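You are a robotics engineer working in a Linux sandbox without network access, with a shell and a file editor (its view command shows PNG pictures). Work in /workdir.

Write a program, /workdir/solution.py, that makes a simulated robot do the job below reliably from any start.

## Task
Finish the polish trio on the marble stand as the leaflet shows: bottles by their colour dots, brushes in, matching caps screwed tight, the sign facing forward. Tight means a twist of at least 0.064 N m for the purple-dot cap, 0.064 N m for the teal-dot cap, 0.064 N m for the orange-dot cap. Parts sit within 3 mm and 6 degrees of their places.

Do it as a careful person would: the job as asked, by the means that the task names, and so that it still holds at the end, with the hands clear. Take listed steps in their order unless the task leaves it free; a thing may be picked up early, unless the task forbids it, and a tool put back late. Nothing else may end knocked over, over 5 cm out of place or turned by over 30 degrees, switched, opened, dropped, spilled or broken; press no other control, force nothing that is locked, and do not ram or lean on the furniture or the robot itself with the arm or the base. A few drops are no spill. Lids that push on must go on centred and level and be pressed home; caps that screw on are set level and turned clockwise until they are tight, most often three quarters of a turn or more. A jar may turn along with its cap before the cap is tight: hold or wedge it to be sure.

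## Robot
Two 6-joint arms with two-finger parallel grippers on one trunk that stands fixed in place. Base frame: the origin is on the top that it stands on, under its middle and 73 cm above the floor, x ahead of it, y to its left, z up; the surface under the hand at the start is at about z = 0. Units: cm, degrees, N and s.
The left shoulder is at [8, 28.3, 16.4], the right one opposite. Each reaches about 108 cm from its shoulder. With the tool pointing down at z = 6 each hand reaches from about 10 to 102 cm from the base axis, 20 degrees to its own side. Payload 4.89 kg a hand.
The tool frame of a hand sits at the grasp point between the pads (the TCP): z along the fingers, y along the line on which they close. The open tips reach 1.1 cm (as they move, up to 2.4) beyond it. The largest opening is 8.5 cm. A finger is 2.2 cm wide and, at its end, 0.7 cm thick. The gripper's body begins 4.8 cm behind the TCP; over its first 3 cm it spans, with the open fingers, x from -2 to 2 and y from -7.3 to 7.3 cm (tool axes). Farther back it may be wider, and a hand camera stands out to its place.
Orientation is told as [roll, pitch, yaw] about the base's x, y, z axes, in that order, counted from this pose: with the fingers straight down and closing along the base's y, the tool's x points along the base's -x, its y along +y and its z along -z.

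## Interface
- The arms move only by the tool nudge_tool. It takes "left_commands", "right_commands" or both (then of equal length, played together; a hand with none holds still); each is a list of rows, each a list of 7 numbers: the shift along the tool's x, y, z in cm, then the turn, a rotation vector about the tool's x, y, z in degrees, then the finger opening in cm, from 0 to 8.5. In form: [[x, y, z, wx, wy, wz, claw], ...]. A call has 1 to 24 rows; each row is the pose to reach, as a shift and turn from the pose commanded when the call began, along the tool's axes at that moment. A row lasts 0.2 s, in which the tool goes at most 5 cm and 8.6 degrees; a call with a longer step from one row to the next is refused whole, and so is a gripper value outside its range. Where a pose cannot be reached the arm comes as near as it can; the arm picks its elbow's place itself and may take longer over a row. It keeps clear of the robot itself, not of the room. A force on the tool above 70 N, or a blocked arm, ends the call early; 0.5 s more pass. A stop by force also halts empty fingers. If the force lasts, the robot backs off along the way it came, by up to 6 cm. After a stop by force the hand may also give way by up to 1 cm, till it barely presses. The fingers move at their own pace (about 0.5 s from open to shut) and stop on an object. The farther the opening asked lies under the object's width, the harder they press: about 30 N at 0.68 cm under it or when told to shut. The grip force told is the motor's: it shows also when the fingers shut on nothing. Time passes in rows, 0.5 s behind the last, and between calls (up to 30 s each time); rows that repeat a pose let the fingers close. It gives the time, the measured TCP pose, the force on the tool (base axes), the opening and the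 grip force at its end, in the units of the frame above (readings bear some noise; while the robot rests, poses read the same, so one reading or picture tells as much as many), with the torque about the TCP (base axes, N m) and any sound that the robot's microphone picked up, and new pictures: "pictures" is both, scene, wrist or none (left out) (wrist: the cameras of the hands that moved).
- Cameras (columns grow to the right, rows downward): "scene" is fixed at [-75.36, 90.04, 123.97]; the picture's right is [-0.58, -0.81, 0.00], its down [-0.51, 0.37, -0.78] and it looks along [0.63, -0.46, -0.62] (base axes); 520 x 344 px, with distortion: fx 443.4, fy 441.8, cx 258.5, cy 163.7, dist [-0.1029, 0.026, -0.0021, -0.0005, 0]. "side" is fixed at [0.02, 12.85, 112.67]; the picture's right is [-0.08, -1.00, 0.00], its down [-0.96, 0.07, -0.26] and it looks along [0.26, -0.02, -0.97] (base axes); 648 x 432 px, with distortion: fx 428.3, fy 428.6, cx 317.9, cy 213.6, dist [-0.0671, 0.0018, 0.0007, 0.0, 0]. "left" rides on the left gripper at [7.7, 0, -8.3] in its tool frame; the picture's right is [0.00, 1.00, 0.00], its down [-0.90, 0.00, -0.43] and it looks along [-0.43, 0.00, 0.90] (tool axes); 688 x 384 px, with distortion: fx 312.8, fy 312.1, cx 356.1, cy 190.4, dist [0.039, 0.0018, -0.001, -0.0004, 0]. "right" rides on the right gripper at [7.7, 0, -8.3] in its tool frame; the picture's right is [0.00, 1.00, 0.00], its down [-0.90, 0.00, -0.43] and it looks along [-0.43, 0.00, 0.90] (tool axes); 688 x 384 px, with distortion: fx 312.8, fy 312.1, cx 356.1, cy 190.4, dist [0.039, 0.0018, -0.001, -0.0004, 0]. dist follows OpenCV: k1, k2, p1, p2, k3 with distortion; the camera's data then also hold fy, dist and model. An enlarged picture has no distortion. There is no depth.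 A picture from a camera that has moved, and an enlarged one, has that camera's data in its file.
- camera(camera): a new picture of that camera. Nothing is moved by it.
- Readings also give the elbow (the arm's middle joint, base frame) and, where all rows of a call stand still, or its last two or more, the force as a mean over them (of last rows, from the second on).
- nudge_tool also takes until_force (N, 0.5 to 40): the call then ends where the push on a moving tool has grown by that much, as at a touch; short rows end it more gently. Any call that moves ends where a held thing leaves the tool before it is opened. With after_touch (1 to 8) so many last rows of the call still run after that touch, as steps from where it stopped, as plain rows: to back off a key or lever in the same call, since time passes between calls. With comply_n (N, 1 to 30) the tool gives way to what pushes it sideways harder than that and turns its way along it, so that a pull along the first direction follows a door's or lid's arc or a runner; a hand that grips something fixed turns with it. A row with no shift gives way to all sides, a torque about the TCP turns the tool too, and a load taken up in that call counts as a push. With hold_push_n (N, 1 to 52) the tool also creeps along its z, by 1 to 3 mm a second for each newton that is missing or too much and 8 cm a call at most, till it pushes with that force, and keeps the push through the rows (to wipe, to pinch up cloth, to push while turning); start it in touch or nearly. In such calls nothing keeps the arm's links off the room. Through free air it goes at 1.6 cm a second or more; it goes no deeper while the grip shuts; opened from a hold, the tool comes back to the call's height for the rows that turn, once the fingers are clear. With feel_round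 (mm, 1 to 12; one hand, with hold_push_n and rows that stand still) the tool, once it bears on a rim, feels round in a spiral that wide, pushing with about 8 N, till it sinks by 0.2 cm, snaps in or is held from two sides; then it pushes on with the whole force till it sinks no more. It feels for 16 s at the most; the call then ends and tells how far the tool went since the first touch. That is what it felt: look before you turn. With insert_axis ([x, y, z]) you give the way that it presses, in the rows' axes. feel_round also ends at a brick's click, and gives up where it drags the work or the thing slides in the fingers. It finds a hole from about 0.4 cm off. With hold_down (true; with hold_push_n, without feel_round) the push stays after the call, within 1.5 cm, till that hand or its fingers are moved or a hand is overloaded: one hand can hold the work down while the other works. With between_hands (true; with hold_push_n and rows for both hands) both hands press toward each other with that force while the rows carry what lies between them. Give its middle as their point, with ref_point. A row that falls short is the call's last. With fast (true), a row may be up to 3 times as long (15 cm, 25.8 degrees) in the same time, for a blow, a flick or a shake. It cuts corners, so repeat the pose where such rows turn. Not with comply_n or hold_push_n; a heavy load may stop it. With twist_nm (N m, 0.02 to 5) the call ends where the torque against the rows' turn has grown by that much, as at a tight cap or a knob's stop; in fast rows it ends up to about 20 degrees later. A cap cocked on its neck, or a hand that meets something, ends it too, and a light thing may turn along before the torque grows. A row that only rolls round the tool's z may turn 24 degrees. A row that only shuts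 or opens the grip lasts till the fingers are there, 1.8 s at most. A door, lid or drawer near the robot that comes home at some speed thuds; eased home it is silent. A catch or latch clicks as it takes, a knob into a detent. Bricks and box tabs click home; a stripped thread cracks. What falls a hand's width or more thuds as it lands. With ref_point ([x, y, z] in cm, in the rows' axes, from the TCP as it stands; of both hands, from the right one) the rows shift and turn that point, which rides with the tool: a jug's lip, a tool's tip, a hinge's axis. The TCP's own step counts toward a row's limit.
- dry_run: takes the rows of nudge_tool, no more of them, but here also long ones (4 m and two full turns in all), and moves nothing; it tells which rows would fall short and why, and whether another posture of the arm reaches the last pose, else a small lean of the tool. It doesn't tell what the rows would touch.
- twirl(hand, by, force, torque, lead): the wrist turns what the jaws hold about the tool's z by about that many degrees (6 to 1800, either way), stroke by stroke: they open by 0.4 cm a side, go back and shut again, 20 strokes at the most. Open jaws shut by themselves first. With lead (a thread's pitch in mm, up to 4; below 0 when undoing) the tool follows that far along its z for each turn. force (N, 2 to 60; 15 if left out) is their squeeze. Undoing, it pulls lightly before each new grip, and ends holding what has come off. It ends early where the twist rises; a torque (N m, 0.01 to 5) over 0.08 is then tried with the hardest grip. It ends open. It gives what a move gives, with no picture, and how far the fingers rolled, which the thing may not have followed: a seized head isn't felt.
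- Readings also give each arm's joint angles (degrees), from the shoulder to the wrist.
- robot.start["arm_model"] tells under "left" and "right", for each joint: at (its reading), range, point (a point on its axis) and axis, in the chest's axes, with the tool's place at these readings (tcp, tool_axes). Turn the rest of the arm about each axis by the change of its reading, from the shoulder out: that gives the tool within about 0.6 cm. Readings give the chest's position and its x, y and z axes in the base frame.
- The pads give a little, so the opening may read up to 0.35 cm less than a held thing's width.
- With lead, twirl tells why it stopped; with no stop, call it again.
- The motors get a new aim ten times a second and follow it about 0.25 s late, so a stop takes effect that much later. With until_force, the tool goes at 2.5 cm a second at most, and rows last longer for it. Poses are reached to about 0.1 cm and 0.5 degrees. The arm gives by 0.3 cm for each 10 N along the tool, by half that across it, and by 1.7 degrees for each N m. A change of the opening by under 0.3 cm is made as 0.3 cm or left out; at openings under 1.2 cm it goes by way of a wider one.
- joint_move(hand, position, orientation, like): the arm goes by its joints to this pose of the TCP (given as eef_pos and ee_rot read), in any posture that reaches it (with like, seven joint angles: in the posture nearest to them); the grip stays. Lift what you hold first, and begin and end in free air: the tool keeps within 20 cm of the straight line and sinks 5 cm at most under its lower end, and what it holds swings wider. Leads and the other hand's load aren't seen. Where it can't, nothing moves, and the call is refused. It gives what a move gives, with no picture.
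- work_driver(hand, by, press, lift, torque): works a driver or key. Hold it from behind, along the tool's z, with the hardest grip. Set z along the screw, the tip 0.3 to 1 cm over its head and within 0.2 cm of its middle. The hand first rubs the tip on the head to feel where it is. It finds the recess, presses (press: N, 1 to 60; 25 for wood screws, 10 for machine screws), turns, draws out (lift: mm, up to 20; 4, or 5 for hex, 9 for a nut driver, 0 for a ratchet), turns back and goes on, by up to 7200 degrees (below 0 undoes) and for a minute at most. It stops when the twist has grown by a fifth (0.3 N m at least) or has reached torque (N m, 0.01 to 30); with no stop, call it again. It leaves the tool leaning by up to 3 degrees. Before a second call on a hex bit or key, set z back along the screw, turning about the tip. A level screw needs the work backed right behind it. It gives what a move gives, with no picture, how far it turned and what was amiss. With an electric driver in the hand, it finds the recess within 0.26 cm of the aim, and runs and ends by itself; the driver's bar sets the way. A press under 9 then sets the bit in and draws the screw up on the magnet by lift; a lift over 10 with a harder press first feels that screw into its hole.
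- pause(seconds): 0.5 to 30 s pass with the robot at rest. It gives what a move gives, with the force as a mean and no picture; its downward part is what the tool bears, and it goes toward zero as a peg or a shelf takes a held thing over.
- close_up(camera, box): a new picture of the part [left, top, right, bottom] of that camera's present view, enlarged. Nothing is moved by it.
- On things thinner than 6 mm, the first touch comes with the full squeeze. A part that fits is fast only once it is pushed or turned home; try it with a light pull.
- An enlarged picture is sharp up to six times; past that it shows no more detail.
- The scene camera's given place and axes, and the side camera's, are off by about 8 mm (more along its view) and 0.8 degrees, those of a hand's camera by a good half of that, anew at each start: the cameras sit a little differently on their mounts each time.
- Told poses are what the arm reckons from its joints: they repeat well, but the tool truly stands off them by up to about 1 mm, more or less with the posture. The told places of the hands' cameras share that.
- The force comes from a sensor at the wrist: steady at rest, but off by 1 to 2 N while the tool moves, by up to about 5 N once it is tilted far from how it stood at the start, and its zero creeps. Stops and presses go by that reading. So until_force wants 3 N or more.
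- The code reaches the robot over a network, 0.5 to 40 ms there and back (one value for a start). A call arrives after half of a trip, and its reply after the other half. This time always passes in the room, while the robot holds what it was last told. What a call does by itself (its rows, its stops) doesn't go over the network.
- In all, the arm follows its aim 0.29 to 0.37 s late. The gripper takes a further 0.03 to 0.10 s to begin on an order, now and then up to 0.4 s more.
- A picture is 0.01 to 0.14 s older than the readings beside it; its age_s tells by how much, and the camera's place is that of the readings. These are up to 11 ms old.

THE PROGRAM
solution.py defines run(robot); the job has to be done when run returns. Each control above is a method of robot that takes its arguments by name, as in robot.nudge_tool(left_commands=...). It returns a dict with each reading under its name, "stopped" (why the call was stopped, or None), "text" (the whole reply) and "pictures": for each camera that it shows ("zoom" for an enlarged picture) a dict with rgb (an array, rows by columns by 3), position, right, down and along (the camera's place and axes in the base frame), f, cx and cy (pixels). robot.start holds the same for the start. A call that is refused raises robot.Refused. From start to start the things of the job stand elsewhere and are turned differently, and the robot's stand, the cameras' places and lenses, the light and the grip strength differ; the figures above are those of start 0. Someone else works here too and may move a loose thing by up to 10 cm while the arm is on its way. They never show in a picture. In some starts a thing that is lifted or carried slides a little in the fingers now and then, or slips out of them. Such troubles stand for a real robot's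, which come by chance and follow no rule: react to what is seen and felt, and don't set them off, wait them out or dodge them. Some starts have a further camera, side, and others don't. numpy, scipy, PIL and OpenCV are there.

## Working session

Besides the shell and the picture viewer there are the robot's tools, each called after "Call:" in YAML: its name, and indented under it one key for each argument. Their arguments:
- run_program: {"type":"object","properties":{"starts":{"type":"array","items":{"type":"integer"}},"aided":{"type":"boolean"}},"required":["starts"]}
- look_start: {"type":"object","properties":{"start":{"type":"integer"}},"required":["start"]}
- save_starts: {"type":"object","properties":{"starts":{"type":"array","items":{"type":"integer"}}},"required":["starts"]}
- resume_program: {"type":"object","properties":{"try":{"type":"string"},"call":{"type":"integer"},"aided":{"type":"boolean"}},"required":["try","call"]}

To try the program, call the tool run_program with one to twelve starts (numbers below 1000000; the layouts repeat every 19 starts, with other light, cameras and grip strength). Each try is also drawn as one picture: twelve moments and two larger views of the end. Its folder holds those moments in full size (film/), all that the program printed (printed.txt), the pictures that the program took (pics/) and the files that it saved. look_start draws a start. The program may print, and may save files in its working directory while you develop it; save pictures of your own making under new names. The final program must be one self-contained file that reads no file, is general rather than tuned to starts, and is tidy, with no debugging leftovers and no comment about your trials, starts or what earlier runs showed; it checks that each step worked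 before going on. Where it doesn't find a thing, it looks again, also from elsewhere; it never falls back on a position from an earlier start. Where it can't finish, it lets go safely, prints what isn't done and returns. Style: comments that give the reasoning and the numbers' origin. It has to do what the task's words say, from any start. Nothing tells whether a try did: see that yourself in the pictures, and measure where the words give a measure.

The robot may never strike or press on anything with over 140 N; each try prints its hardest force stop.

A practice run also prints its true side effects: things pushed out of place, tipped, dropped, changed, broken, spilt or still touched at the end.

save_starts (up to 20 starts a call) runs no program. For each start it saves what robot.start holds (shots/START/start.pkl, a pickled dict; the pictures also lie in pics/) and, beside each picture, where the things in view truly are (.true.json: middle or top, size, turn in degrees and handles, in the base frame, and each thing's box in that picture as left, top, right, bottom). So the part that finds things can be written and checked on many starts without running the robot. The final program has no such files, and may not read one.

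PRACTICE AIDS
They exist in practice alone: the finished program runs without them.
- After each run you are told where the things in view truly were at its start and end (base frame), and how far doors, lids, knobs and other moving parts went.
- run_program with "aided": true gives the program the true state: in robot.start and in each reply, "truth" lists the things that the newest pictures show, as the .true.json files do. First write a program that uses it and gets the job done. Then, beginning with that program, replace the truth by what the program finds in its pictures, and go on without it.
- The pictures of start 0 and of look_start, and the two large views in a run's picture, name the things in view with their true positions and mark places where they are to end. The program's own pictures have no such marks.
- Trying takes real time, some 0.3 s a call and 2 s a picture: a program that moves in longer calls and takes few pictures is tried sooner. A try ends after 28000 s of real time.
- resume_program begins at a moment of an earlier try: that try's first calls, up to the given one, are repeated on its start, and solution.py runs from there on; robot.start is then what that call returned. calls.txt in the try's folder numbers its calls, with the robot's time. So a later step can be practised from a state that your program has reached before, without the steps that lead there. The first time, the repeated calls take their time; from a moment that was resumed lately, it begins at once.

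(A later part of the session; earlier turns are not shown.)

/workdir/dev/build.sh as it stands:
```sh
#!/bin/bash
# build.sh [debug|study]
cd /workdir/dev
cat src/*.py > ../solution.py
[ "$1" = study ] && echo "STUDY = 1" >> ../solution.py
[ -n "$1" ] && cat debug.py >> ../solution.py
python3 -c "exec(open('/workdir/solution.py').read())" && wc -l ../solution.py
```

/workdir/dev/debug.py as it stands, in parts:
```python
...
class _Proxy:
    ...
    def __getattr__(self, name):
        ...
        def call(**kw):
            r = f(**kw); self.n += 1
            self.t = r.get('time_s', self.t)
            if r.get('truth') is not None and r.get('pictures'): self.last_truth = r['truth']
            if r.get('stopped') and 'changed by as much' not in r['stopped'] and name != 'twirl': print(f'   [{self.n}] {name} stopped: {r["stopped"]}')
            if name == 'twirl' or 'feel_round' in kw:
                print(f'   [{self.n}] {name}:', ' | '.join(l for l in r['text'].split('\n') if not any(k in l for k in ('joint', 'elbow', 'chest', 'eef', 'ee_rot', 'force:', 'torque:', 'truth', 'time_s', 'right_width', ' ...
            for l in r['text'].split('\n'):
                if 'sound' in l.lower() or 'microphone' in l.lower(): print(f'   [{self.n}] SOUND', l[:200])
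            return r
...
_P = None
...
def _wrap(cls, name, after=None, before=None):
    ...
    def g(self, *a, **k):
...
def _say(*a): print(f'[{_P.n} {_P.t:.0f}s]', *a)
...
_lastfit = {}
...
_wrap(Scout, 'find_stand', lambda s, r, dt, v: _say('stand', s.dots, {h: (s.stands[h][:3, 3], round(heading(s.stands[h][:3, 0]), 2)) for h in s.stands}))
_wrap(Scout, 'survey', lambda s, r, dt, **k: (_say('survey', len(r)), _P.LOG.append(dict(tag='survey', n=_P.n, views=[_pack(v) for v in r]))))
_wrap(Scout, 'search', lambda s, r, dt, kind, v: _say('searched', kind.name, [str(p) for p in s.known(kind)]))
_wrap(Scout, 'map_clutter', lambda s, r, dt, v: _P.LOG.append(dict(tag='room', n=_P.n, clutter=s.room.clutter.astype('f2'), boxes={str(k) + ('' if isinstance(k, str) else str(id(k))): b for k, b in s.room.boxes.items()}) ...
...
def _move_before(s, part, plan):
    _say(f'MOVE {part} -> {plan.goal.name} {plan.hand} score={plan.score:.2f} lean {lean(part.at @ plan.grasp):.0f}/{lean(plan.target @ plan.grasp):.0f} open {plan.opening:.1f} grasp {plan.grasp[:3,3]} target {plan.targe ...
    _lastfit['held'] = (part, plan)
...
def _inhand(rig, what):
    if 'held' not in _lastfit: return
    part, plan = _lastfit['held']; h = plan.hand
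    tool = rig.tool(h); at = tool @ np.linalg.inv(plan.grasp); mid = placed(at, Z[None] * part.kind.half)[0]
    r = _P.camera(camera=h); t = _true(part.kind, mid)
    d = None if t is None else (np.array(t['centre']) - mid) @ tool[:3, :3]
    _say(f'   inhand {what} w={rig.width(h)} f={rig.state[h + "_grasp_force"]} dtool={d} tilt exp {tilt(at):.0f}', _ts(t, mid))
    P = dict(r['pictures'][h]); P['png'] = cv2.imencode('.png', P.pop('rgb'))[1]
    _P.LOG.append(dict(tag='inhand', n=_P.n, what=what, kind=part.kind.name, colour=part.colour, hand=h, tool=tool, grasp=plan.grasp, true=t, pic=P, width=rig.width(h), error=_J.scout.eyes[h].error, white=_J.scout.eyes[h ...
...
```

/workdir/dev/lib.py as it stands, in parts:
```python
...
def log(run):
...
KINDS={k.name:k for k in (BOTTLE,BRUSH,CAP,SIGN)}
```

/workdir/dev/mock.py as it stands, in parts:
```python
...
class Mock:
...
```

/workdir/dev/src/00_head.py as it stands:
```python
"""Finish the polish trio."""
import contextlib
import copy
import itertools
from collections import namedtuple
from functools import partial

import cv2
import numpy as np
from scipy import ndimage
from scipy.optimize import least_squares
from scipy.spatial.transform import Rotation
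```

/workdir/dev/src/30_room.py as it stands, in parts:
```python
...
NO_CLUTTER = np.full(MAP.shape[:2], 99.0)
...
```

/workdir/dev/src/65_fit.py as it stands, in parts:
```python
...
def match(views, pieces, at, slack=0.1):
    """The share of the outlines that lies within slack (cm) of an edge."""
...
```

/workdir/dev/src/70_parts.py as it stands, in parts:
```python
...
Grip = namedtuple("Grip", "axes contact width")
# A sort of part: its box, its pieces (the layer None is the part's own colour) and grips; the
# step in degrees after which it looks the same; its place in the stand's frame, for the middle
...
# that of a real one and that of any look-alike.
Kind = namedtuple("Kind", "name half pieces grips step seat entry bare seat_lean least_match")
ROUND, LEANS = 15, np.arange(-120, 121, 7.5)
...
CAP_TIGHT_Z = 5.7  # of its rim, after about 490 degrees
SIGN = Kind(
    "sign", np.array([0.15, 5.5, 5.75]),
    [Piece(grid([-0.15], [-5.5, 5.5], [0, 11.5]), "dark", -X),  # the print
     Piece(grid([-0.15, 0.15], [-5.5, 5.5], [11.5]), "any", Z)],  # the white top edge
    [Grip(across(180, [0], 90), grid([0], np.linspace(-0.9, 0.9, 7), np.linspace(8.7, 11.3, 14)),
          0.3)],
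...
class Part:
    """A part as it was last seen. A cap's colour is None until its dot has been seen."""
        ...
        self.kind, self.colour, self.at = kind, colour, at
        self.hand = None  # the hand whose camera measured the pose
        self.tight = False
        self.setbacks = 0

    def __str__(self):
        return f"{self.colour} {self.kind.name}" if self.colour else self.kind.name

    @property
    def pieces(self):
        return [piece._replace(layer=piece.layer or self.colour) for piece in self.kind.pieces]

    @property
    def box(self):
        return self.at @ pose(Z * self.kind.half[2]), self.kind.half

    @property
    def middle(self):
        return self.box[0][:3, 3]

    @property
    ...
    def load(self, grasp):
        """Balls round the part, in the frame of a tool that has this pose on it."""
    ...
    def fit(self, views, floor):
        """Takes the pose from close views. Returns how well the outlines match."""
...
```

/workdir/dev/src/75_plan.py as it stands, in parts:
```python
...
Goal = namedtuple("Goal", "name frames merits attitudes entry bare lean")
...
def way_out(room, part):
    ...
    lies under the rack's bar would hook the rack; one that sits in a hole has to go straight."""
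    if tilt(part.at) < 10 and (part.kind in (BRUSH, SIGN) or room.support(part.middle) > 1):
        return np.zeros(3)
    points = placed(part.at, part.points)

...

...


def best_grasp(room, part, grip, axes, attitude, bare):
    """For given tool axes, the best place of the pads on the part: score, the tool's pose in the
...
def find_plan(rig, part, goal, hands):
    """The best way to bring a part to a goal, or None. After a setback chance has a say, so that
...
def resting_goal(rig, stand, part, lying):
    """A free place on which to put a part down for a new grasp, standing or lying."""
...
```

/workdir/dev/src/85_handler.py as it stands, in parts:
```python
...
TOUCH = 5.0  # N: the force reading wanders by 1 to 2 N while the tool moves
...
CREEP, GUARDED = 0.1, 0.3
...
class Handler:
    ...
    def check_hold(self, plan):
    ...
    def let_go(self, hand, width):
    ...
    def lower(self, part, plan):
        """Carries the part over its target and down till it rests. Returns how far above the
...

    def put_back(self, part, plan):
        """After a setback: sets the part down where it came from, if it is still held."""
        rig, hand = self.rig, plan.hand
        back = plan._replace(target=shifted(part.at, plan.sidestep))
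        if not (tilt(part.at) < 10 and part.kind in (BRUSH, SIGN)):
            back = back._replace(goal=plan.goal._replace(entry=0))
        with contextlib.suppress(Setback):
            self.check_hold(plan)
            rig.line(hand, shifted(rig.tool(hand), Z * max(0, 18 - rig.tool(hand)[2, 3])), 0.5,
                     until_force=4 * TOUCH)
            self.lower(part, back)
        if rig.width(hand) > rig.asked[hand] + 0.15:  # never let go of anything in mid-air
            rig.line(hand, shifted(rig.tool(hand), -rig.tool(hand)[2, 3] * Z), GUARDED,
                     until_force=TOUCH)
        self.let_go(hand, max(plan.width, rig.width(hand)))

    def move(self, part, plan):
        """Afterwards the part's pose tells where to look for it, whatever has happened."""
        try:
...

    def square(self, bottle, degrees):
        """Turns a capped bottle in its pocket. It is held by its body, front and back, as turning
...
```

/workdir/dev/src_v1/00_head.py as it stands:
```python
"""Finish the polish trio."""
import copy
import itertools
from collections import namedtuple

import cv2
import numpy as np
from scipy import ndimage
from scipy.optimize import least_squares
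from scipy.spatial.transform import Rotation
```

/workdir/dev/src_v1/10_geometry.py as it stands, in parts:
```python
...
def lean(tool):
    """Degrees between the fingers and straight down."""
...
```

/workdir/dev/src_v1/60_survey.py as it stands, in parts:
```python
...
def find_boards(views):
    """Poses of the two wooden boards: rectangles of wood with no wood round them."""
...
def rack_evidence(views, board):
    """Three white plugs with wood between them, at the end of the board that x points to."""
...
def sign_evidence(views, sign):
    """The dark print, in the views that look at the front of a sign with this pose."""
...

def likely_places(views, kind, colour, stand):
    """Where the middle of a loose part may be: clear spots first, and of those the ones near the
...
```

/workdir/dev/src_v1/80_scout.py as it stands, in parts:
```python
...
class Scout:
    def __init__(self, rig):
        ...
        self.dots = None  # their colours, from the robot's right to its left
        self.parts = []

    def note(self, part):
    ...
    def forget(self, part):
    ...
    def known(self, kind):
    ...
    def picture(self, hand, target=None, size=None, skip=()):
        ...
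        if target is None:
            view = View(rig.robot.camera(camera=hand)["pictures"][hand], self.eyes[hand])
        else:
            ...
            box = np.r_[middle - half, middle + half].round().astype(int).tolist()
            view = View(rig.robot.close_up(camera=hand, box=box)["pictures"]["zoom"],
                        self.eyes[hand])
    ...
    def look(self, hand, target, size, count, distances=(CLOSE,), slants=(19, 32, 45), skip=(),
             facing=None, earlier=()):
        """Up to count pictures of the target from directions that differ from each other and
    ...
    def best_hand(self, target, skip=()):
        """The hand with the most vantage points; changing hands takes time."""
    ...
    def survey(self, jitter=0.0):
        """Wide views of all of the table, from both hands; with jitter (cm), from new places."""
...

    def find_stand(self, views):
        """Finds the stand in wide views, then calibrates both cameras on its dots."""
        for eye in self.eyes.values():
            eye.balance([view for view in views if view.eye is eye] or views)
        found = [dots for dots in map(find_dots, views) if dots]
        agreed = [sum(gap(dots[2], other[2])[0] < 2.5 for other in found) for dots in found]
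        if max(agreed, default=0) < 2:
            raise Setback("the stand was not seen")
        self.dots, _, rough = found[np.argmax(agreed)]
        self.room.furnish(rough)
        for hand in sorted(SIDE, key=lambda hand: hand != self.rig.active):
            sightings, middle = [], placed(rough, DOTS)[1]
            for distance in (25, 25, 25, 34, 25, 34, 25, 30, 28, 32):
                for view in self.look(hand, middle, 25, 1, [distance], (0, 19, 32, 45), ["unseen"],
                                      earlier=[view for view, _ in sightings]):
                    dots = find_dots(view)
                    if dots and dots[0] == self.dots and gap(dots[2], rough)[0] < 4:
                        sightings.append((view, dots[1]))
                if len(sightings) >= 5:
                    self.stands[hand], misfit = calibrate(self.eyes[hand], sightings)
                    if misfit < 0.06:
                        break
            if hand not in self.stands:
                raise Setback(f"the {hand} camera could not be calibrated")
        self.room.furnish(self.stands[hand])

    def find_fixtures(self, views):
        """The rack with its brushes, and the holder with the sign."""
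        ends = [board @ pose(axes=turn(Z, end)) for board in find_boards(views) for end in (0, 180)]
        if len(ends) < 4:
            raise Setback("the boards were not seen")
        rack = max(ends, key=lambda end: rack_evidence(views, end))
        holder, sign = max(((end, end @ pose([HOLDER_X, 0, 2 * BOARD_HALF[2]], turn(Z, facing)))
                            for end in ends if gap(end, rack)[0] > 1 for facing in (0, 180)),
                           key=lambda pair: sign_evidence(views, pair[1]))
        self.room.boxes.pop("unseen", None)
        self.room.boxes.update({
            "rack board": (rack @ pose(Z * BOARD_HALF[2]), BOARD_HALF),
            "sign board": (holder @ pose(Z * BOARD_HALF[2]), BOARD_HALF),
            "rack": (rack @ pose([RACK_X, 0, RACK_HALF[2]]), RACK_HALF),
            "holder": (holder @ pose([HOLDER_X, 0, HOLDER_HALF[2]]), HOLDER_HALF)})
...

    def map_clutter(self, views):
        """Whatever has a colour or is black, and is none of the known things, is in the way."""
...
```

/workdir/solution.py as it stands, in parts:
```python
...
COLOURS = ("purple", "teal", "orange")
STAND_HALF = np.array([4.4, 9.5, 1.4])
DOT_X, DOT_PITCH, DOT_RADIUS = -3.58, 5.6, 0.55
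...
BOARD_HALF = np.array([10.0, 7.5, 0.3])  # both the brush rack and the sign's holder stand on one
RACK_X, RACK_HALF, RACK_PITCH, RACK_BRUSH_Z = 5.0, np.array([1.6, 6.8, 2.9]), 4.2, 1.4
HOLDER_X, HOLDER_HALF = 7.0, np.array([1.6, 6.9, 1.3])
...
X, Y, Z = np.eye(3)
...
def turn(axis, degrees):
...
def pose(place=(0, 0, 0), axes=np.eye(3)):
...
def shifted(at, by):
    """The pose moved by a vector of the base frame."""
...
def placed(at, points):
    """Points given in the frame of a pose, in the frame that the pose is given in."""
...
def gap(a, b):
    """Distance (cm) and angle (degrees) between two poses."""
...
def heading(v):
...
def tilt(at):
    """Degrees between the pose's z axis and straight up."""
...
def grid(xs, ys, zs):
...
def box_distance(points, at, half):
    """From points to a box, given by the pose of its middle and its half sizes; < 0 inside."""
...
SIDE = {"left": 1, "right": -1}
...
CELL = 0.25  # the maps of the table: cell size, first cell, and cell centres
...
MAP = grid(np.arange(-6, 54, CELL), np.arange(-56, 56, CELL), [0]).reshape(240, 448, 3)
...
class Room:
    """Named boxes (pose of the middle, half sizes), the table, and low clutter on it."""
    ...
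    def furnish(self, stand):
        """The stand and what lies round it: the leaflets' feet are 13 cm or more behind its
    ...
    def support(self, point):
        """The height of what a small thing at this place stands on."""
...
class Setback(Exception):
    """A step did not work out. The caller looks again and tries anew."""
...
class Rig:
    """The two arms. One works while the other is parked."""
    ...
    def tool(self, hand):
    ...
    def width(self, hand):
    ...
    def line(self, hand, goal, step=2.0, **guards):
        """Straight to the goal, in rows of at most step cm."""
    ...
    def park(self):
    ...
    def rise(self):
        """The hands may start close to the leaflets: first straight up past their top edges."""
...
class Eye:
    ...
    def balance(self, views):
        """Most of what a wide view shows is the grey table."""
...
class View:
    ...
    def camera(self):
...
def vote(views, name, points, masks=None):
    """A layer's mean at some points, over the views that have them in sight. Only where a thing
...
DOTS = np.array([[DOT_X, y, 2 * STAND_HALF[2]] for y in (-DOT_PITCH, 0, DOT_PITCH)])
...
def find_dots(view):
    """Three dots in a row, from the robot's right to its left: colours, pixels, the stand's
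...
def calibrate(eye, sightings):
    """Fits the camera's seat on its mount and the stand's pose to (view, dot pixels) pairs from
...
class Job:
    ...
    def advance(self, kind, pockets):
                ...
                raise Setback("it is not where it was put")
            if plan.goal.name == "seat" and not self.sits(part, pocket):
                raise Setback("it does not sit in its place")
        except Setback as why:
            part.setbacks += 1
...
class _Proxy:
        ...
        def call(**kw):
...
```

```bash
cd /workdir/dev && cat > sub.py <<'E'
def sub(f,a,b):
    p='/workdir/dev/src/'+f; s=open(p).read(); assert s.count(a)==1,(f,a,s.count(a)); open(p,'w').write(s.replace(a,b))
def cut(f,a,z,b):
    """replace from a up to (not including) z"""
    p='/workdir/dev/src/'+f; s=open(p).read(); assert s.count(a)==1,(f,a,s.count(a)); i=s.index(a); j=len(s) if z is None else s.index(z,i+1); open(p,'w').write(s[:i]+b+s[j:])
E
sed -i '/^import contextlib$/d' src/00_head.py
python3 - <<'E'
from sub import *
cut('85_handler.py','    def put_back(','    def move(','''    def put_back(self, part, plan):
        """After a setback: sets the part down where it came from, if it is still held."""
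        rig, hand = self.rig, plan.hand
        try:
            self.check_hold(plan)
            rig.line(hand, shifted(rig.tool(hand), Z * max(0, 18 - rig.tool(hand)[2, 3])), 0.5,
                     until_force=4 * TOUCH)
            self.lower(part, plan._replace(
                target=shifted(part.at, plan.sidestep),
                goal=plan.goal._replace(entry=part.kind.entry if part.slotted else 0)))
        except Setback:
            if rig.width(hand) > rig.asked[hand] + 0.15:  # nothing is let go in mid-air
                rig.line(hand, shifted(rig.tool(hand), -rig.tool(hand)[2, 3] * Z), GUARDED,
                         until_force=TOUCH)
        self.let_go(hand, max(plan.width, rig.width(hand)))

''')
sub('75_plan.py','''    if tilt(part.at) < 10 and (part.kind in (BRUSH, SIGN) or room.support(part.middle) > 1):
''','''    if part.slotted:
''')
sub('70_parts.py','''    @property
    def points(self):''','''    @property
    def slotted(self):
        """Whether it stands in a hole or on a bottle, rather than loose on the table or a board."""
        return tilt(self.at) < 10 and (self.kind in (BRUSH, SIGN) or self.at[2, 3] > 1)

    @property
    def points(self):''')
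# scout
sub('80_scout.py','rig.robot.camera(camera=hand)','rig.call("camera", camera=hand)')
sub('80_scout.py','rig.robot.close_up(camera=hand, box=box)','rig.call("close_up", camera=hand, box=box)')
sub('80_scout.py','''        self.parts = []
''','''        self.rack = self.holder = None  # the poses of their boards
        self.parts = []
''')
cut('80_scout.py','    def find_stand(','    def map_clutter(','''    def find_stand(self, views):
        """Finds the stand in wide views, then calibrates both cameras on its dots."""
        for eye in self.eyes.values():
            eye.balance([view for view in views if view.eye is eye] or views)
        found = [dots for dots in map(find_dots, views) if dots]
        agreed = [sum(gap(dots[2], other[2])[0] < 2.5 for other in found) for dots in found]
        if max(agreed, default=0) < 2:
            raise Setback("the stand was not seen")
        self.dots, _, rough = found[np.argmax(agreed)]
        self.room.furnish(rough)
        for hand in sorted(SIDE, key=lambda hand: hand != self.rig.active):
            self.measure_stand(hand, rough)
        self.room.furnish(self.stands[hand])

    def measure_stand(self, hand, rough):
        sightings, middle, before = [], placed(rough, DOTS)[1], self.stands.get(hand)
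        for distance in (25, 25, 25, 34, 25, 34, 25, 30, 28, 32):
            for view in self.look(hand, middle, 25, 1, [distance], (0, 19, 32, 45), ["unseen"],
                                  earlier=[view for view, _ in sightings]):
                dots = find_dots(view)
                if dots and dots[0] == self.dots and gap(dots[2], rough)[0] < 4:
                    sightings.append((view, dots[1]))
            if len(sightings) >= 5:
                self.stands[hand], misfit = calibrate(self.eyes[hand], sightings)
                if misfit < 0.06:
                    break
        if hand not in self.stands:
            raise Setback(f"the {hand} camera could not be calibrated")
        for part in self.parts:  # if the stand has been moved, so has all that is on it
            if part.hand == hand and box_distance(np.r_[part.middle[:2], 1],
                                                  before, STAND_HALF) < 0:
                part.at = self.stands[hand] @ np.linalg.inv(before) @ part.at
                self.note(part)

    def find_fixtures(self, views):
        """The rack and the holder. At first their brushes and sign tell them apart."""
        ends = [board @ pose(axes=turn(Z, end)) for board in find_boards(views) for end in (0, 180)]
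        if len(ends) < 4:
            raise Setback("the boards were not seen")
        if self.rack is None:
            self.rack = max(ends, key=lambda end: rack_evidence(views, end))
            self.holder, sign = max(
                ((end, sign) for end in ends if gap(end, self.rack)[0] > 1
                 for sign in sign_homes(end)), key=lambda pair: sign_evidence(views, pair[1]))
            for kind, at in [(SIGN, sign), *((BRUSH, at) for at in brush_homes(self.rack))]:
                self.note(Part(kind, None, at))
        else:
            self.rack, self.holder = (min(ends, key=lambda end: np.dot(gap(end, old), [1, 0.1]))
                                      for old in (self.rack, self.holder))
        self.room.boxes.pop("unseen", None)
        self.room.boxes.update({
            "rack board": (self.rack @ pose(Z * BOARD_HALF[2]), BOARD_HALF),
            "sign board": (self.holder @ pose(Z * BOARD_HALF[2]), BOARD_HALF),
            "rack": (self.rack @ pose([RACK_X, 0, RACK_HALF[2]]), RACK_HALF),
            "holder": (self.holder @ pose([HOLDER_X, 0, HOLDER_HALF[2]]), HOLDER_HALF)})

    def inspect(self, part, hand=None):
        """Measures a part from close by. If it is not there, it is forgotten."""
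        self.note(part)
        skip = [part]
        target = placed(part.at, part.kind.pieces[0].points).mean(0)
        hand = hand or self.best_hand(target, skip)
        if part.kind is SIGN:
            how = dict(size=27, distances=[28], slants=(32, 45), facing=-part.at[:3, 0])
        else:
            how = dict(size=15)
        views, margin, trial = [], -1, part
        for count in (3, 1, 1):  # more views unless it is clearly there or clearly not
            views += self.look(hand, target, count=count, skip=skip, earlier=views, **how)
            if len(views) < 2:
                continue
            trial = copy.copy(part)
            margin = trial.fit(views, self.room.support(target)) - part.kind.least_match
            if margin < -0.15 or margin > 0.15 and (trial.colour or part.kind is not CAP):
                break
        self.forget(part)
        if margin < 0 or any(np.linalg.norm(other.middle - trial.middle) < 0.7
                             for other in self.known(part.kind)):
            return False
        part.at, part.colour, part.hand = trial.at, trial.colour, hand
        self.note(part)
        return True

    def search(self, kind, views, homes=()):
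        """Looks closely at the given poses and then at the likeliest ones in wide views, till all
        of a kind are known."""
        for colour in COLOURS if kind is BOTTLE else [None]:
            def missing():
                have = [part for part in self.known(kind) if colour in (None, part.colour)]
                return len(have) < (1 if colour else kind.count)

            if missing():
                likely = [at for at in likely_poses(views, kind, colour, self.stands["left"])
                          if self.room.distance(placed(at, kind.half[None] * Z), table=False) > -0.3]
                for at in [*homes, *likely[:4 if colour else 6]]:
                    part = Part(kind, colour, at)
                    if missing() and not any(box_distance(part.middle, *other.box) < 0.4
                                             for other in self.known(kind)):
                        self.inspect(part)

''')
cut('60_survey.py','def likely_places(',None,'''def brush_homes(rack):
    return list(rack @ pose(grid([RACK_X], np.arange(-1, 2) * RACK_PITCH, [RACK_BRUSH_Z])))


def sign_homes(holder):
    return list(holder @ pose([HOLDER_X, 0, 2 * BOARD_HALF[2]], turn(Z, [0, 180])))


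def blobs(views, layer, z, blur):
    """A map of how much spots of about that size (cm) stand out in a layer at the height z."""
    votes = vote(views, layer, MAP + z * Z)
    return (ndimage.gaussian_filter(votes, blur / CELL)
            - ndimage.gaussian_filter(votes, 3.5 * blur / CELL))


def clues(views, kind, colour):
    """Maps of the evidence for a loose part, each with the pose that the part would have about
    a cell. It may lie or stand on the table, a board or the stand."""
    def standing(middle):
        return pose(Z * (middle - kind.half[2]))

    if kind is BOTTLE:
        for z in (1.5, 2.4, 3.2, 4.2):
            yield blobs(views, colour, z, 0.7), standing(z)
    if kind is CAP:
        for z in (1.0, 1.6, 3.8):
            yield blobs(views, "dark", z, 0.55), standing(z)
        for dot, z in itertools.product(COLOURS, (3.7, 4.3)):
            yield blobs(views, dot, z, 0.25), standing(z - 1.8)


def likely_poses(views, kind, colour, stand):
    """Rough poses that a loose part may have: clear ones first, and of those the ones near the
    stand, as the other job's coloured things lie further off."""
    best, poses = np.zeros(MAP.shape[:2]), pose(MAP)
    for evidence, at in clues(views, kind, colour):
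        better = evidence > best
        best[better], poses[better] = evidence[better], shifted(at, MAP[better])
    peaks = (best == ndimage.maximum_filter(best, int(3.5 / CELL))) & (best > 0.15)
    far = np.linalg.norm(MAP[peaks] - stand[:3, 3], axis=1)
    return poses[peaks][np.argsort(far / 200 - np.minimum(best[peaks], 0.5))]


''')
sub('70_parts.py','"name half pieces','"name count half pieces')
sub('70_parts.py','# A sort of part: its box,','# A sort of part: how many there are, its box,')
for n,c in (('bottle',3),('brush',3),('cap',3),('sign',1)): sub('70_parts.py',f'"{n}", np',f'"{n}", {c}, np')
E
cat > src/90_job.py <<'E'
# ---------------------------------------------------------------------------------------------
# The job. Pockets are numbered -1, 0, 1 from the robot's right to its left.
# ---------------------------------------------------------------------------------------------
# A part needs three moves at the most: turned, stood up, put in. After four tries without
# progress what is known of the table is in doubt; after sixteen the job is given up.
DOUBT, PATIENCE = 4, 16


class Lost(Setback):
    """Something is not where it was believed to be, so the whole table has to be seen again."""


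class Job:
    def __init__(self, robot):
        self.room = Room()
        self.rig = Rig(robot, self.room)
        self.scout = Scout(self.rig)
        self.handler = Handler(self.scout)
        self.straight = set()  # pockets whose bottles have been found straight since capping

    def seat(self, kind, pocket, hand="left"):
        return self.scout.stands[hand] @ pose(kind.seat + Y * DOT_PITCH * pocket)

    def belongs(self, part, pocket):
        return part.colour in (None, self.scout.dots[pocket + 1])

    def sits(self, part, pocket):
        """Whether a part was last seen in its final place. Pocket, neck and thread allow under
        1 mm of play, and a part that is not home is off by several. The sign can lean in its
        slot, though, so it is held to two thirds of the task's 3 mm."""
        if not (part.hand and self.belongs(part, pocket) and part.tight == (part.kind is CAP)):
            return False
        seat = self.seat(part.kind, pocket, part.hand)
        off = (part.middle - placed(seat, Z[None] * part.kind.half)[0]) @ seat[:3, :3]
        if part.kind is SIGN:
            return abs(off[0]) < 0.2 and np.linalg.norm(off) < 0.4 and gap(part.at, seat)[1] < 6
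        if part.kind is CAP:
            off[2] += CAP.seat[2] - CAP_TIGHT_Z
        return np.hypot(*off[:2]) < 0.45 and abs(off[2]) < 0.27 and tilt(part.at) < 6

    def seated(self, kind, pocket):
        return next((part for part in self.scout.known(kind) if self.sits(part, pocket)), None)

    def empty(self, kind):
        return [pocket for pocket in (0, -1, 1)[:kind.count] if not self.seated(kind, pocket)]

    def play(self, pocket):
        """How far (cm, level) and by how many degrees a bottle stands off its pocket's middle."""
        bottle = self.seated(BOTTLE, pocket)
        seat = self.seat(BOTTLE, pocket, bottle.hand)
        return ((bottle.at - seat)[:3, 3] * [1, 1, 0],
                (heading(bottle.at[:3, 0]) - heading(seat[:3, 0]) + 45) % 90 - 45)

    def explore(self):
        """Finds everything. What is known already is checked, but for a brush under a cap."""
        scout, doubted = self.scout, list(self.scout.parts)
        for attempt in range(3):
            try:
                views = scout.survey(jitter=3.0 if attempt or doubted else 0)
                scout.find_stand(views)
                scout.find_fixtures(views)
                break
            except Setback as why:
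                print("Looking again:", why)
        if scout.rack is None:
            raise Setback("the stand or the boards were not found")
        self.room.clutter = NO_CLUTTER
        for part in doubted:
            if not (part.kind is BRUSH and any(box_distance(part.middle + 2.5 * Z, *cap.box) < 0
                                               for cap in scout.known(CAP))):
                scout.inspect(part)
        for kind, homes in ((SIGN, sign_homes(scout.holder)), (BOTTLE, []), (CAP, []),
                            (BRUSH, brush_homes(scout.rack))):
            seats = [self.seat(kind, pocket) for pocket in self.empty(kind)
                     if doubted and kind is not BOTTLE and not self.empty(BOTTLE)]
            scout.search(kind, views, homes + seats)
        scout.map_clutter(views)

    def goal(self, part, pocket, rank):
        """From the best down: its seat; a free place to stand on; one to lie on."""
        kind = part.kind
        if rank == 0:
            off = self.play(pocket)[0] if kind in (BRUSH, CAP) else 0
            turns = pose(axes=turn(Z, np.arange(0, 360, kind.step)))
            frames = {hand: shifted(self.seat(kind, pocket, hand), off) @ turns for hand in SIDE}
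            return Goal("seat", frames, np.zeros(len(turns)), pose()[None], kind.entry, kind.bare,
                        kind.seat_lean)
        if kind in (BOTTLE, CAP) or kind is BRUSH and rank == 2 and not part.slotted:
            return resting_goal(self.rig, self.scout.stands["left"], part, lying=rank == 2)
        return None

    def choose(self, kind):
        """The next move for a kind of part: a part, its pocket and a plan. Whatever can go
        straight to its seat goes first, which also makes room for the others."""
        loose = [part for part in self.scout.known(kind)
                 if not any(self.sits(part, pocket) for pocket in (-1, 0, 1))]
        loose.sort(key=lambda part: part.setbacks)
        for rank, part in itertools.product(range(3), loose):
            for pocket in [pocket for pocket in self.empty(kind) if self.belongs(part, pocket)]:
                seat = self.seat(kind, pocket)[:3, 3] + Z * kind.half[2]
                blocked = any(box_distance(seat, *other.box) < 1.5
                              for other in loose if other is not part)
                if rank == 0 and (blocked or kind is CAP and part.colour is None):
                    continue
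                goal = self.goal(part, pocket, rank)
                plan = goal and find_plan(self.rig, part, goal, SIDE)
                if plan:
                    return part, pocket, plan
                if rank > 0:  # the same for every pocket
                    break
        raise Lost(f"no {kind.name} is in reach")

    def advance(self, kind):
        """Makes one move, with a close look before it by the same arm and another after it."""
        part, pocket, plan = self.choose(kind)
        hand = plan.hand
        if part.hand != hand:
            if not self.scout.inspect(part, hand):
                raise Lost(f"the {part} is no longer where it was")
            plan = self.belongs(part, pocket) and find_plan(self.rig, part, plan.goal, [hand])
            if not plan or self.sits(part, pocket):
                return
        trouble = None
        try:
            self.handler.move(part, plan)
        except Setback as why:
            trouble = why
        if not self.scout.inspect(part, hand):
            raise Lost(f"the {part} is gone: {trouble or 'it is not where it was put'}")
        if plan.goal.name == "seat":
            self.straight.discard(pocket if kind is CAP else None)
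            if not self.sits(part, pocket):
                trouble = trouble or "it does not sit in its place"
        if trouble:
            part.setbacks += 1
            raise Setback(f"the {part}: {trouble}")

    def straighten(self, pocket):
        """Screwing turns a bottle by 5 to 8 degrees in its pocket, and the task allows 6. Its
        angle is measured to about 1.5 degrees."""
        bottle = self.seated(BOTTLE, pocket)
        if not (self.scout.inspect(bottle, self.rig.active) and self.sits(bottle, pocket)):
            raise Lost(f"the {bottle} is not in its pocket")
        degrees = self.play(pocket)[1]
        if abs(degrees) < 2.5:
            self.straight.add(pocket)
        else:
            self.handler.square(bottle, -degrees)

    def open_steps(self):
        """What is left to do, in the leaflet's order: (in words, how to get on with it)."""
        names = {pocket: f"the {self.scout.dots[pocket + 1]} bottle" for pocket in (0, -1, 1)}
        steps = [(f"the {kind.name} for {names[pocket]}" if kind is not BOTTLE else names[pocket],
                  partial(self.advance, kind))
                 for kind in (BOTTLE, BRUSH, CAP) for pocket in self.empty(kind)]
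        # The sign would be in the way of the fingers, so the bottles are straightened before it.
        steps += [(f"straightening {name}", partial(self.straighten, pocket))
                  for pocket, name in names.items() if pocket not in self.straight]
        return steps + [("the sign", partial(self.advance, SIGN))] * len(self.empty(SIGN))

    def work(self):
        """Returns what is left undone, in words."""
        self.rig.rise()
        self.explore()
        fewest, tries = len(self.open_steps()), 0
        while self.open_steps() and tries < PATIENCE:
            lost = False
            try:
                self.open_steps()[0][1]()
            except Setback as why:
                print("Trying again:", why)
                lost = isinstance(why, Lost)
            tries += 1
            if len(self.open_steps()) < fewest:
                fewest, tries = len(self.open_steps()), 0
            elif lost or tries % DOUBT == 0:
                self.explore()
                tries += 1
        return [words for words, _ in self.open_steps()]


def run(robot):
    job = Job(robot)
    try:
        undone = job.work()
    except Setback as why:
        undone = [f"the whole job, as {why}"]
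    try:
        job.rig.park()
    except Setback as why:
        undone.append(f"parking the arm: {why}")
    print("Not done: " + "; ".join(undone) if undone else "The polish trio is finished.")
E
sed -i '/^KINDS = (BOTTLE/d' src/70_parts.py
./build.sh; python3 -m pyflakes ../solution.py 2>&1 | head
```

```text
1759 ../solution.py
python3.13: No module named pyflakes
```

```bash
cd /workdir/dev && python3 - <<'E'
from sub import *
sub('90_job.py','''        for attempt in range(3):
            try:
                views = scout.survey(jitter=3.0 if attempt or doubted else 0)
                scout.find_stand(views)''','''        for attempt in range(3):
            views = scout.survey(jitter=3.0 if attempt or doubted else 0)
            try:
                scout.find_stand(views)''')
sub('90_job.py','abs(off[2]) < 0.27 and','-0.6 < off[2] < 0.3 and')
sub('90_job.py','''        if plan.goal.name == "seat":
            self.straight.discard(pocket if kind is CAP else None)
            if not self.sits(part, pocket):
                trouble = trouble or "it does not sit in its place"
''','''        if plan.goal.name == "seat" and not self.sits(part, pocket):
            trouble = trouble or "it does not sit in its place"
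''')
sub('90_job.py','''        trouble = None
''','''        self.straight.discard(pocket if kind is not SIGN else None)
        trouble = None
''')
E
cat > plan_test.py <<'E'
exec(open('/workdir/dev/lib.py').read())
import re
from mock import Mock
def setup(run):
    L=log(run); J=Job(Mock(0)); R=[e for e in L if e['tag']=='room'][0]
    J.room.clutter=R['clutter'].astype('f4'); sc=J.scout
    for k,b in R['boxes'].items():
        m=re.match(r'(purple|teal|orange)? ?(bottle|cap|brush|sign)\d+',k)
        if m:
            kind=KINDS[m[2]]; p=Part(kind,m[1],b[0]@pose(-Z*kind.half[2])); p.hand='left'; sc.note(p)
        else: J.room.boxes[k]=b
    st=J.room.boxes['stand'][0]@pose(-Z*1.4); sc.stands=dict(left=st,right=st); sc.dots=list(COLOURS)
    free=[c for c in COLOURS if c not in [p.colour for p in sc.known(CAP)]]
    for p in sc.known(CAP): p.colour=p.colour or free.pop()
    return J
def solve(J,kinds=(BOTTLE,CAP),verbose=True):
    out=[]
    for kind in kinds:
        for _ in range(10):
            if not J.empty(kind): break
            t=time.time()
            try: part,pocket,plan=J.choose(kind)
            except Setback as e: out.append('!!'+str(e)); break
            out.append(f"{part.kind.name[:3]}{(part.colour or ' ')[0]}:{plan.goal.name[:4]}{plan.hand[0]} {lean(part.at@plan.grasp):.0f}/{lean(plan.target@plan.grasp):.0f} o{plan.opening-plan.width:.1f}"+(f" side{np.linalg.norm(plan.sidestep):.1f}" if plan.sidestep.any() else '')+f" {time.time()-t:.0f}s")
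            part.at=plan.target; part.hand=plan.hand
            if kind is CAP and plan.goal.name=='seat': part.tight=True; part.at=shifted(part.at,-.3*Z)
            J.scout.note(part)
        else: out.append('!!loop')
    return out
if __name__=='__main__':
    for run in sys.argv[1:]:
        print(run,' | '.join(solve(setup(run))),flush=True)
E
cd /workdir && (python3 dev/plan_test.py 016_start9 016_start13 015_start2 & python3 dev/plan_test.py 016_start0 016_start1 015_start5; wait)
```

```text
Traceback (most recent call last):
  File "/workdir/dev/plan_test.py", line 32, in <module>
    print(run,' | '.join(solve(setup(run))),flush=True)
                         ~~~~~^^^^^^^^^^^^
  File "/workdir/dev/plan_test.py", line 22, in solve
    try: part,pocket,plan=J.choose(kind)
                          ~~~~~~~~^^^^^^
  File "/workdir/dev/src/90_job.py", line 105, in choose
    goal = self.goal(part, pocket, rank)
  File "/workdir/dev/src/90_job.py", line 83, in goal
    off = self.play(pocket)[0] if kind in (BRUSH, CAP) else 0
          ~~~~~~~~~^^^^^^^^
  File "/workdir/dev/src/90_job.py", line 50, in play
    seat = self.seat(BOTTLE, pocket, bottle.hand)
                                     ^^^^^^^^^^^
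AttributeError: 'NoneType' object has no attribute 'hand'
Traceback (most recent call last):
  File "/workdir/dev/plan_test.py", line 32, in <module>
    print(run,' | '.join(solve(setup(run))),flush=True)
                         ~~~~~^^^^^^^^^^^^
  File "/workdir/dev/plan_test.py", line 22, in solve
    try: part,pocket,plan=J.choose(kind)
                          ~~~~~~~~^^^^^^
  File "/workdir/dev/src/90_job.py", line 105, in choose
    goal = self.goal(part, pocket, rank)
  File "/workdir/dev/src/90_job.py", line 83, in goal
    off = self.play(pocket)[0] if kind in (BRUSH, CAP) else 0
          ~~~~~~~~~^^^^^^^^
  File "/workdir/dev/src/90_job.py", line 50, in play
    seat = self.seat(BOTTLE, pocket, bottle.hand)
                                     ^^^^^^^^^^^
AttributeError: 'NoneType' object has no attribute 'hand'
```

```bash
cd /workdir && cat > dev/t.py <<'E'
exec(open('/workdir/dev/plan_test.py').read().split("if __name__")[0])
J=setup('016_start0'); print(solve(J,(BOTTLE,)))
for p in J.scout.known(BOTTLE): print(p,p.hand,p.middle,p.tight,[J.sits(p,k) for k in (-1,0,1)])
E
python3 dev/t.py
```

```text
['boto:stanl 0/0 o2.0 10s', 'boto:stanl 0/0 o2.0 10s', 'boto:stanl 0/0 o2.0 11s', 'boto:stanl 0/0 o2.0 11s', 'boto:stanl 0/0 o2.0 10s', 'boto:stanl 0/0 o2.0 10s', 'boto:stanl 0/0 o2.0 10s', 'boto:stanl 0/0 o2.0 10s', 'boto:stanl 0/0 o2.0 10s', 'boto:stanl 0/0 o2.0 10s', '!!loop']
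purple bottle left [37.26  9.61  3.05] False [np.False_, False, False]
teal bottle left [31.41 22.22  3.19] False [False, np.False_, False]
orange bottle left [16.   -6.    2.65] False [False, False, np.False_]
```

```bash
cd /workdir && cat > dev/t.py <<'E'
exec(open('/workdir/dev/plan_test.py').read().split("if __name__")[0])
J=setup('016_start0'); p=J.scout.known(BOTTLE)[0]; g=J.goal(p,-1,0)
print(g.frames['left'][0], g.entry,g.bare,g.lean)
ax=BOTTLE.grips[0].axes[16]; print(lean(ax), best_grasp(J.room,p,BOTTLE.grips[0],ax,pose(),1.4))
print(J.room.boxes.keys())
import cProfile; cProfile.run('print(find_plan(J.rig,p,g,SIDE))',sort='cumtime')
E
python3 dev/t.py | head -40
```

```text
[[  1.     0.01   0.    29.92]
 [ -0.01   1.     0.   -10.66]
 [  0.     0.     1.     1.37]
 [  0.     0.     0.     1.  ]] 1.4 1.4 31
0.0 None
dict_keys(['bracket', 'unseen', 'leaflets', 'wall', 'stand', 'window', 'rack board', 'sign board', 'rack', 'holder', <__main__.Part object at 0x7f5baeb17cb0>, <__main__.Part object at 0x7f5baeb67750>, <__main__.Part object at 0x7f5baeb67890>, <__main__.Part object at 0x7f5bc8921f30>, <__main__.Part object at 0x7f5bae125a70>, <__main__.Part object at 0x7f5baeb7ee70>, <__main__.Part object at 0x7f5bae0629c0>, <__main__.Part object at 0x7f5bae062cf0>, <__main__.Part object at 0x7f5bc8544b50>, <__main__.Part object at 0x7f5baeb73c50>])
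None
         144606 function calls in 0.617 seconds

   Ordered by: cumulative time

   ncalls  tottime  percall  cumtime  percall filename:lineno(function)
        1    0.000    0.000    0.617    0.617 {built-in method builtins.exec}
        1    0.000    0.000    0.617    0.617 <string>:1(<module>)
        1    0.001    0.001    0.617    0.617 75_plan.py:106(find_plan)
       36    0.044    0.001    0.582    0.016 75_plan.py:45(best_grasp)
      147    0.011    0.000    0.487    0.003 30_room.py:50(distance)
      144    0.001    0.000    0.463    0.003 30_room.py:72(ball_gap)
     3822    0.107    0.000    0.400    0.000 10_geometry.py:79(box_distance)
     8419    0.318    0.000    0.318    0.000 {method 'reduce' of 'numpy.ufunc' objects}
     3969    0.001    0.000    0.216    0.000 {method 'max' of 'numpy.ndarray' objects}
     3969    0.001    0.000    0.214    0.000 _methods.py:41(_amax)
     3970    0.019    0.000    0.099    0.000 _linalg.py:2623(norm)
      180    0.003    0.000    0.048    0.000 20_arm.py:85(finger_bulk)
      147    0.003    0.000    0.034    0.000 30_room.py:46(near)
        1    0.000    0.000    0.032    0.032 75_plan.py:26(way_out)
      901    0.002    0.000    0.032    0.000 10_geometry.py:61(grid)
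        3    0.000    0.000    0.032    0.011 75_plan.py:33(space)
        3    0.000    0.000    0.031    0.010 30_room.py:61(space)
      147    0.008    0.000    0.029    0.000 30_room.py:18(map_value)
      901    0.004    0.000    0.025    0.000 _function_base_impl.py:5134(meshgrid)
      331    0.000    0.000    0.024    0.000 {method 'min' of 'numpy.ndarray' objects}
      331    0.000    0.000    0.024    0.000 _methods.py:45(_amin)
      180    0.008    0.000    0.023    0.000 30_room.py:76(carried)
      147    0.001    0.000    0.020    0.000 _interpolation.py:374(map_coordinates)
      147    0.017    0.000    0.017    0.000 {built-in method scipy.ndimage._nd_image.geometric_transform}
      901    0.002    0.000    0.016    0.000 _stride_tricks_impl.py:481(broadcast_arrays)
     2523    0.010    0.000    0.014    0.000 _stride_tricks_impl.py:340(_broadcast_to)
      181    0.013    0.000    0.014    0.000 10_geometry.py:28(placed)
      364    0.004    0.000    0.008    0.000 function_base.py:26(linspace)Exception ignored on flushing sys.stdout:
BrokenPipeError: [Errno 32] Broken pipe
```

```bash
cd /workdir && sed -i "s/J.room.clutter=R\['clutter'\]/J.room.boxes.clear(); J.room.clutter=R['clutter']/" dev/plan_test.py && export OMP_NUM_THREADS=1 && (python3 dev/plan_test.py 016_start9 016_start13 015_start2 & python3 dev/plan_test.py 016_start0 016_start1 015_start5; wait)
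```

```text
016_start0 botp:seatl 18/0 o2.0 1s | bott:seatl 0/0 o2.0 1s | boto:seatl 0/0 o2.0 1s | capt:seatl 0/0 o2.0 1s | capp:lay l 0/0 o2.0 side0.5 8s | capp:stanl 45/45 o2.0 4s | capp:seatl 0/0 o2.0 1s | capo:lay l 1/0 o2.0 4s | capo:stanl 60/30 o2.0 4s | capo:seatl 0/0 o2.0 1s
016_start9 botp:seatl 0/0 o2.0 1s | boto:seatl 0/0 o2.0 1s | bott:lay l 27/0 o0.7 1s | bott:stanl 52/38 o2.0 3s | bott:seatl 0/0 o2.0 1s | capt:stanl 34/60 o2.0 3s | capt:seatl 0/0 o2.0 1s | capo:lay l 8/8 o2.0 7s | capo:stanl 45/45 o2.0 4s | capo:seatl 0/0 o2.0 1s | capp:lay l 1/0 o2.0 5s | capp:stanl 45/45 o2.0 4s | capp:seatl 0/0 o2.0 1s
016_start1 botp:seatl 0/0 o2.0 1s | bott:seatl 0/0 o2.0 1s | boto:seatl 0/0 o2.0 1s | capt:stanl 38/53 o2.0 3s | capt:seatl 0/0 o2.0 1s | capo:stanl 46/45 o2.0 4s | capo:seatl 0/0 o2.0 1s | capp:stanl 25/60 o0.7 side0.5 5s | capp:seatl 0/0 o2.0 1s
016_start13 botp:seatl 0/0 o2.0 1s | bott:stanl 30/60 o2.0 2s | bott:seatl 0/0 o2.0 1s | boto:lay l 1/0 o2.0 side0.5 2s | boto:seatr 60/30 o2.0 0s | capp:stanl 52/38 o2.0 side1.0 6s | capp:seatl 0/0 o2.0 1s | capt:stanl 38/52 o2.0 4s | capt:seatl 0/0 o2.0 1s | capo:stanl 30/60 o1.2 3s | capo:seatl 0/0 o2.0 1s
015_start5 botp:seatl 0/0 o2.0 1s | bott:seatl 0/0 o2.0 1s | boto:seatl 0/0 o2.0 1s | capp:seatl 0/0 o2.0 1s | capo:stanl 30/60 o2.0 side0.5 4s | capo:seatl 0/0 o2.0 1s | capt:lay l 0/0 o2.0 6s | capt:stanl 60/30 o2.0 4s | capt:seatl 0/0 o2.0 1s
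015_start2 botp:seatl 0/0 o2.0 1s | bott:seatl 0/0 o2.0 1s | boto:seatl 0/0 o2.0 1s | capt:seatl 0/0 o2.0 1s | capp:lay l 0/0 o2.0 side0.5 9s | capp:stanl 45/45 o2.0 5s | capp:seatl 0/0 o2.0 1s | capo:lay l 0/0 o2.0 3s | capo:stanl 38/53 o2.0 3s | capo:seatl 0/0 o2.0 1s
```

```bash
cd /workdir/dev && python3 - <<'E'
s=open('debug.py').read()
s=s.replace("lambda s, r, dt, kind, v: _say('searched'","lambda s, r, dt, kind, *a: _say('searched'")
s=s.replace("_wrap(Scout, 'survey'","""_cal = calibrate
def calibrate(eye, sightings):
    r = _cal(eye, sightings)
    _say(f'   calibrate n={len(sightings)} misfit={r[1]:.3f} stand={r[0][:3,3]} yaw={heading(r[0][:3,0]):.2f} e={eye.error[:3,3]}')
    _P.LOG.append(dict(tag='cal', n=_P.n, S=[(v.told, v.focal, v.centre, p) for v, p in sightings]))
    return r
_wrap(Scout, 'survey'""")
s=s.replace("target {plan.target[:3,3]}')","target {plan.target[:3,3]}' + (f' side {plan.sidestep}' if plan.sidestep.any() else ''))")
s=s.replace("            if name == 'twirl' or 'feel_round' in kw:\n","            if name == 'twirl' and not hasattr(_Proxy, 'k'): _Proxy.k = 1; print('KEYS', list(r))\n            if name == 'twirl' or 'feel_round' in kw:\n")
s=s.replace("'truth', 'time_s',","'truth', 'head pan', 'commanded pose', 'time_s',")
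s=s.replace("    if 'held' not in _lastfit: return\n","    if 'held' not in _lastfit or not (len(rig.load[_lastfit['held'][1].hand]) or what == 'grip'): return\n")
open('debug.py','w').write(s)
E
cat > sum.py <<'E'
"""sum.py RUNPREFIX: one-line summary per try + anomalies"""
import glob,re,sys,numpy as np
for d in sorted(glob.glob(f'/workdir/runs/{sys.argv[1]}*'),key=lambda d:int(d.split('start')[1])):
    L=open(d+'/printed.txt').read().split('\n'); s=int(d.split('start')[1])
    moves=[l for l in L if ' MOVE ' in l]; end=[l for l in L if 'END' in l]
    print(f"== {d.split('/')[-1]} (L{s%19}) moves={len(moves)} feel={sum('first touch' in l for l in L)} surveys={sum('] survey' in l for l in L)} rolled={[int(float(x)) for l in L for x in re.findall(r'rolled: (\S+)',l)]}",end[-1] if end else '',[l for l in L if l.startswith(('The polish','Not done'))])
    prev=None; mv=''; tb=False
    for l in L:
        if 'Traceback' in l: tb=True
        if ' MOVE ' in l: mv=l.split(' score')[0]; said=0
        m=re.search(r'inhand (\w+) w=(\S+) f=(\S+) dtool=\[(.*?)\]',l)
        if m:
            v=np.array(m[4].split(),float)
            if m[1]=='grip': prev=v
            elif prev is not None and np.abs(v-prev).max()>.3: print('   slide',mv,m[1],'w',m[2],(v-prev).round(2)); prev=v
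        m=re.search(r'fit (.*?) n=(\d) q=(\S+) .* tilt=(\d+) .*TRUE.* d=\[(.*?)\] yaw \S+ tilt (\d+)',l)
        if m and float(m[3])>.6:
            v=np.array(m[5].split(),float)
            if np.abs(v).max()>.3 or abs(int(m[4])-int(m[6]))>6: print('   badfit',l.strip()[:170])
        if tb and l.strip() or l.startswith(('Trying','Looking')) or 'SOUND' in l or ('stopped:' in l and 'sank' not in l and 'torque asked' not in l): print('  ',l.strip()[:200])
E
./build.sh study
```

```text
1858 ../solution.py
```

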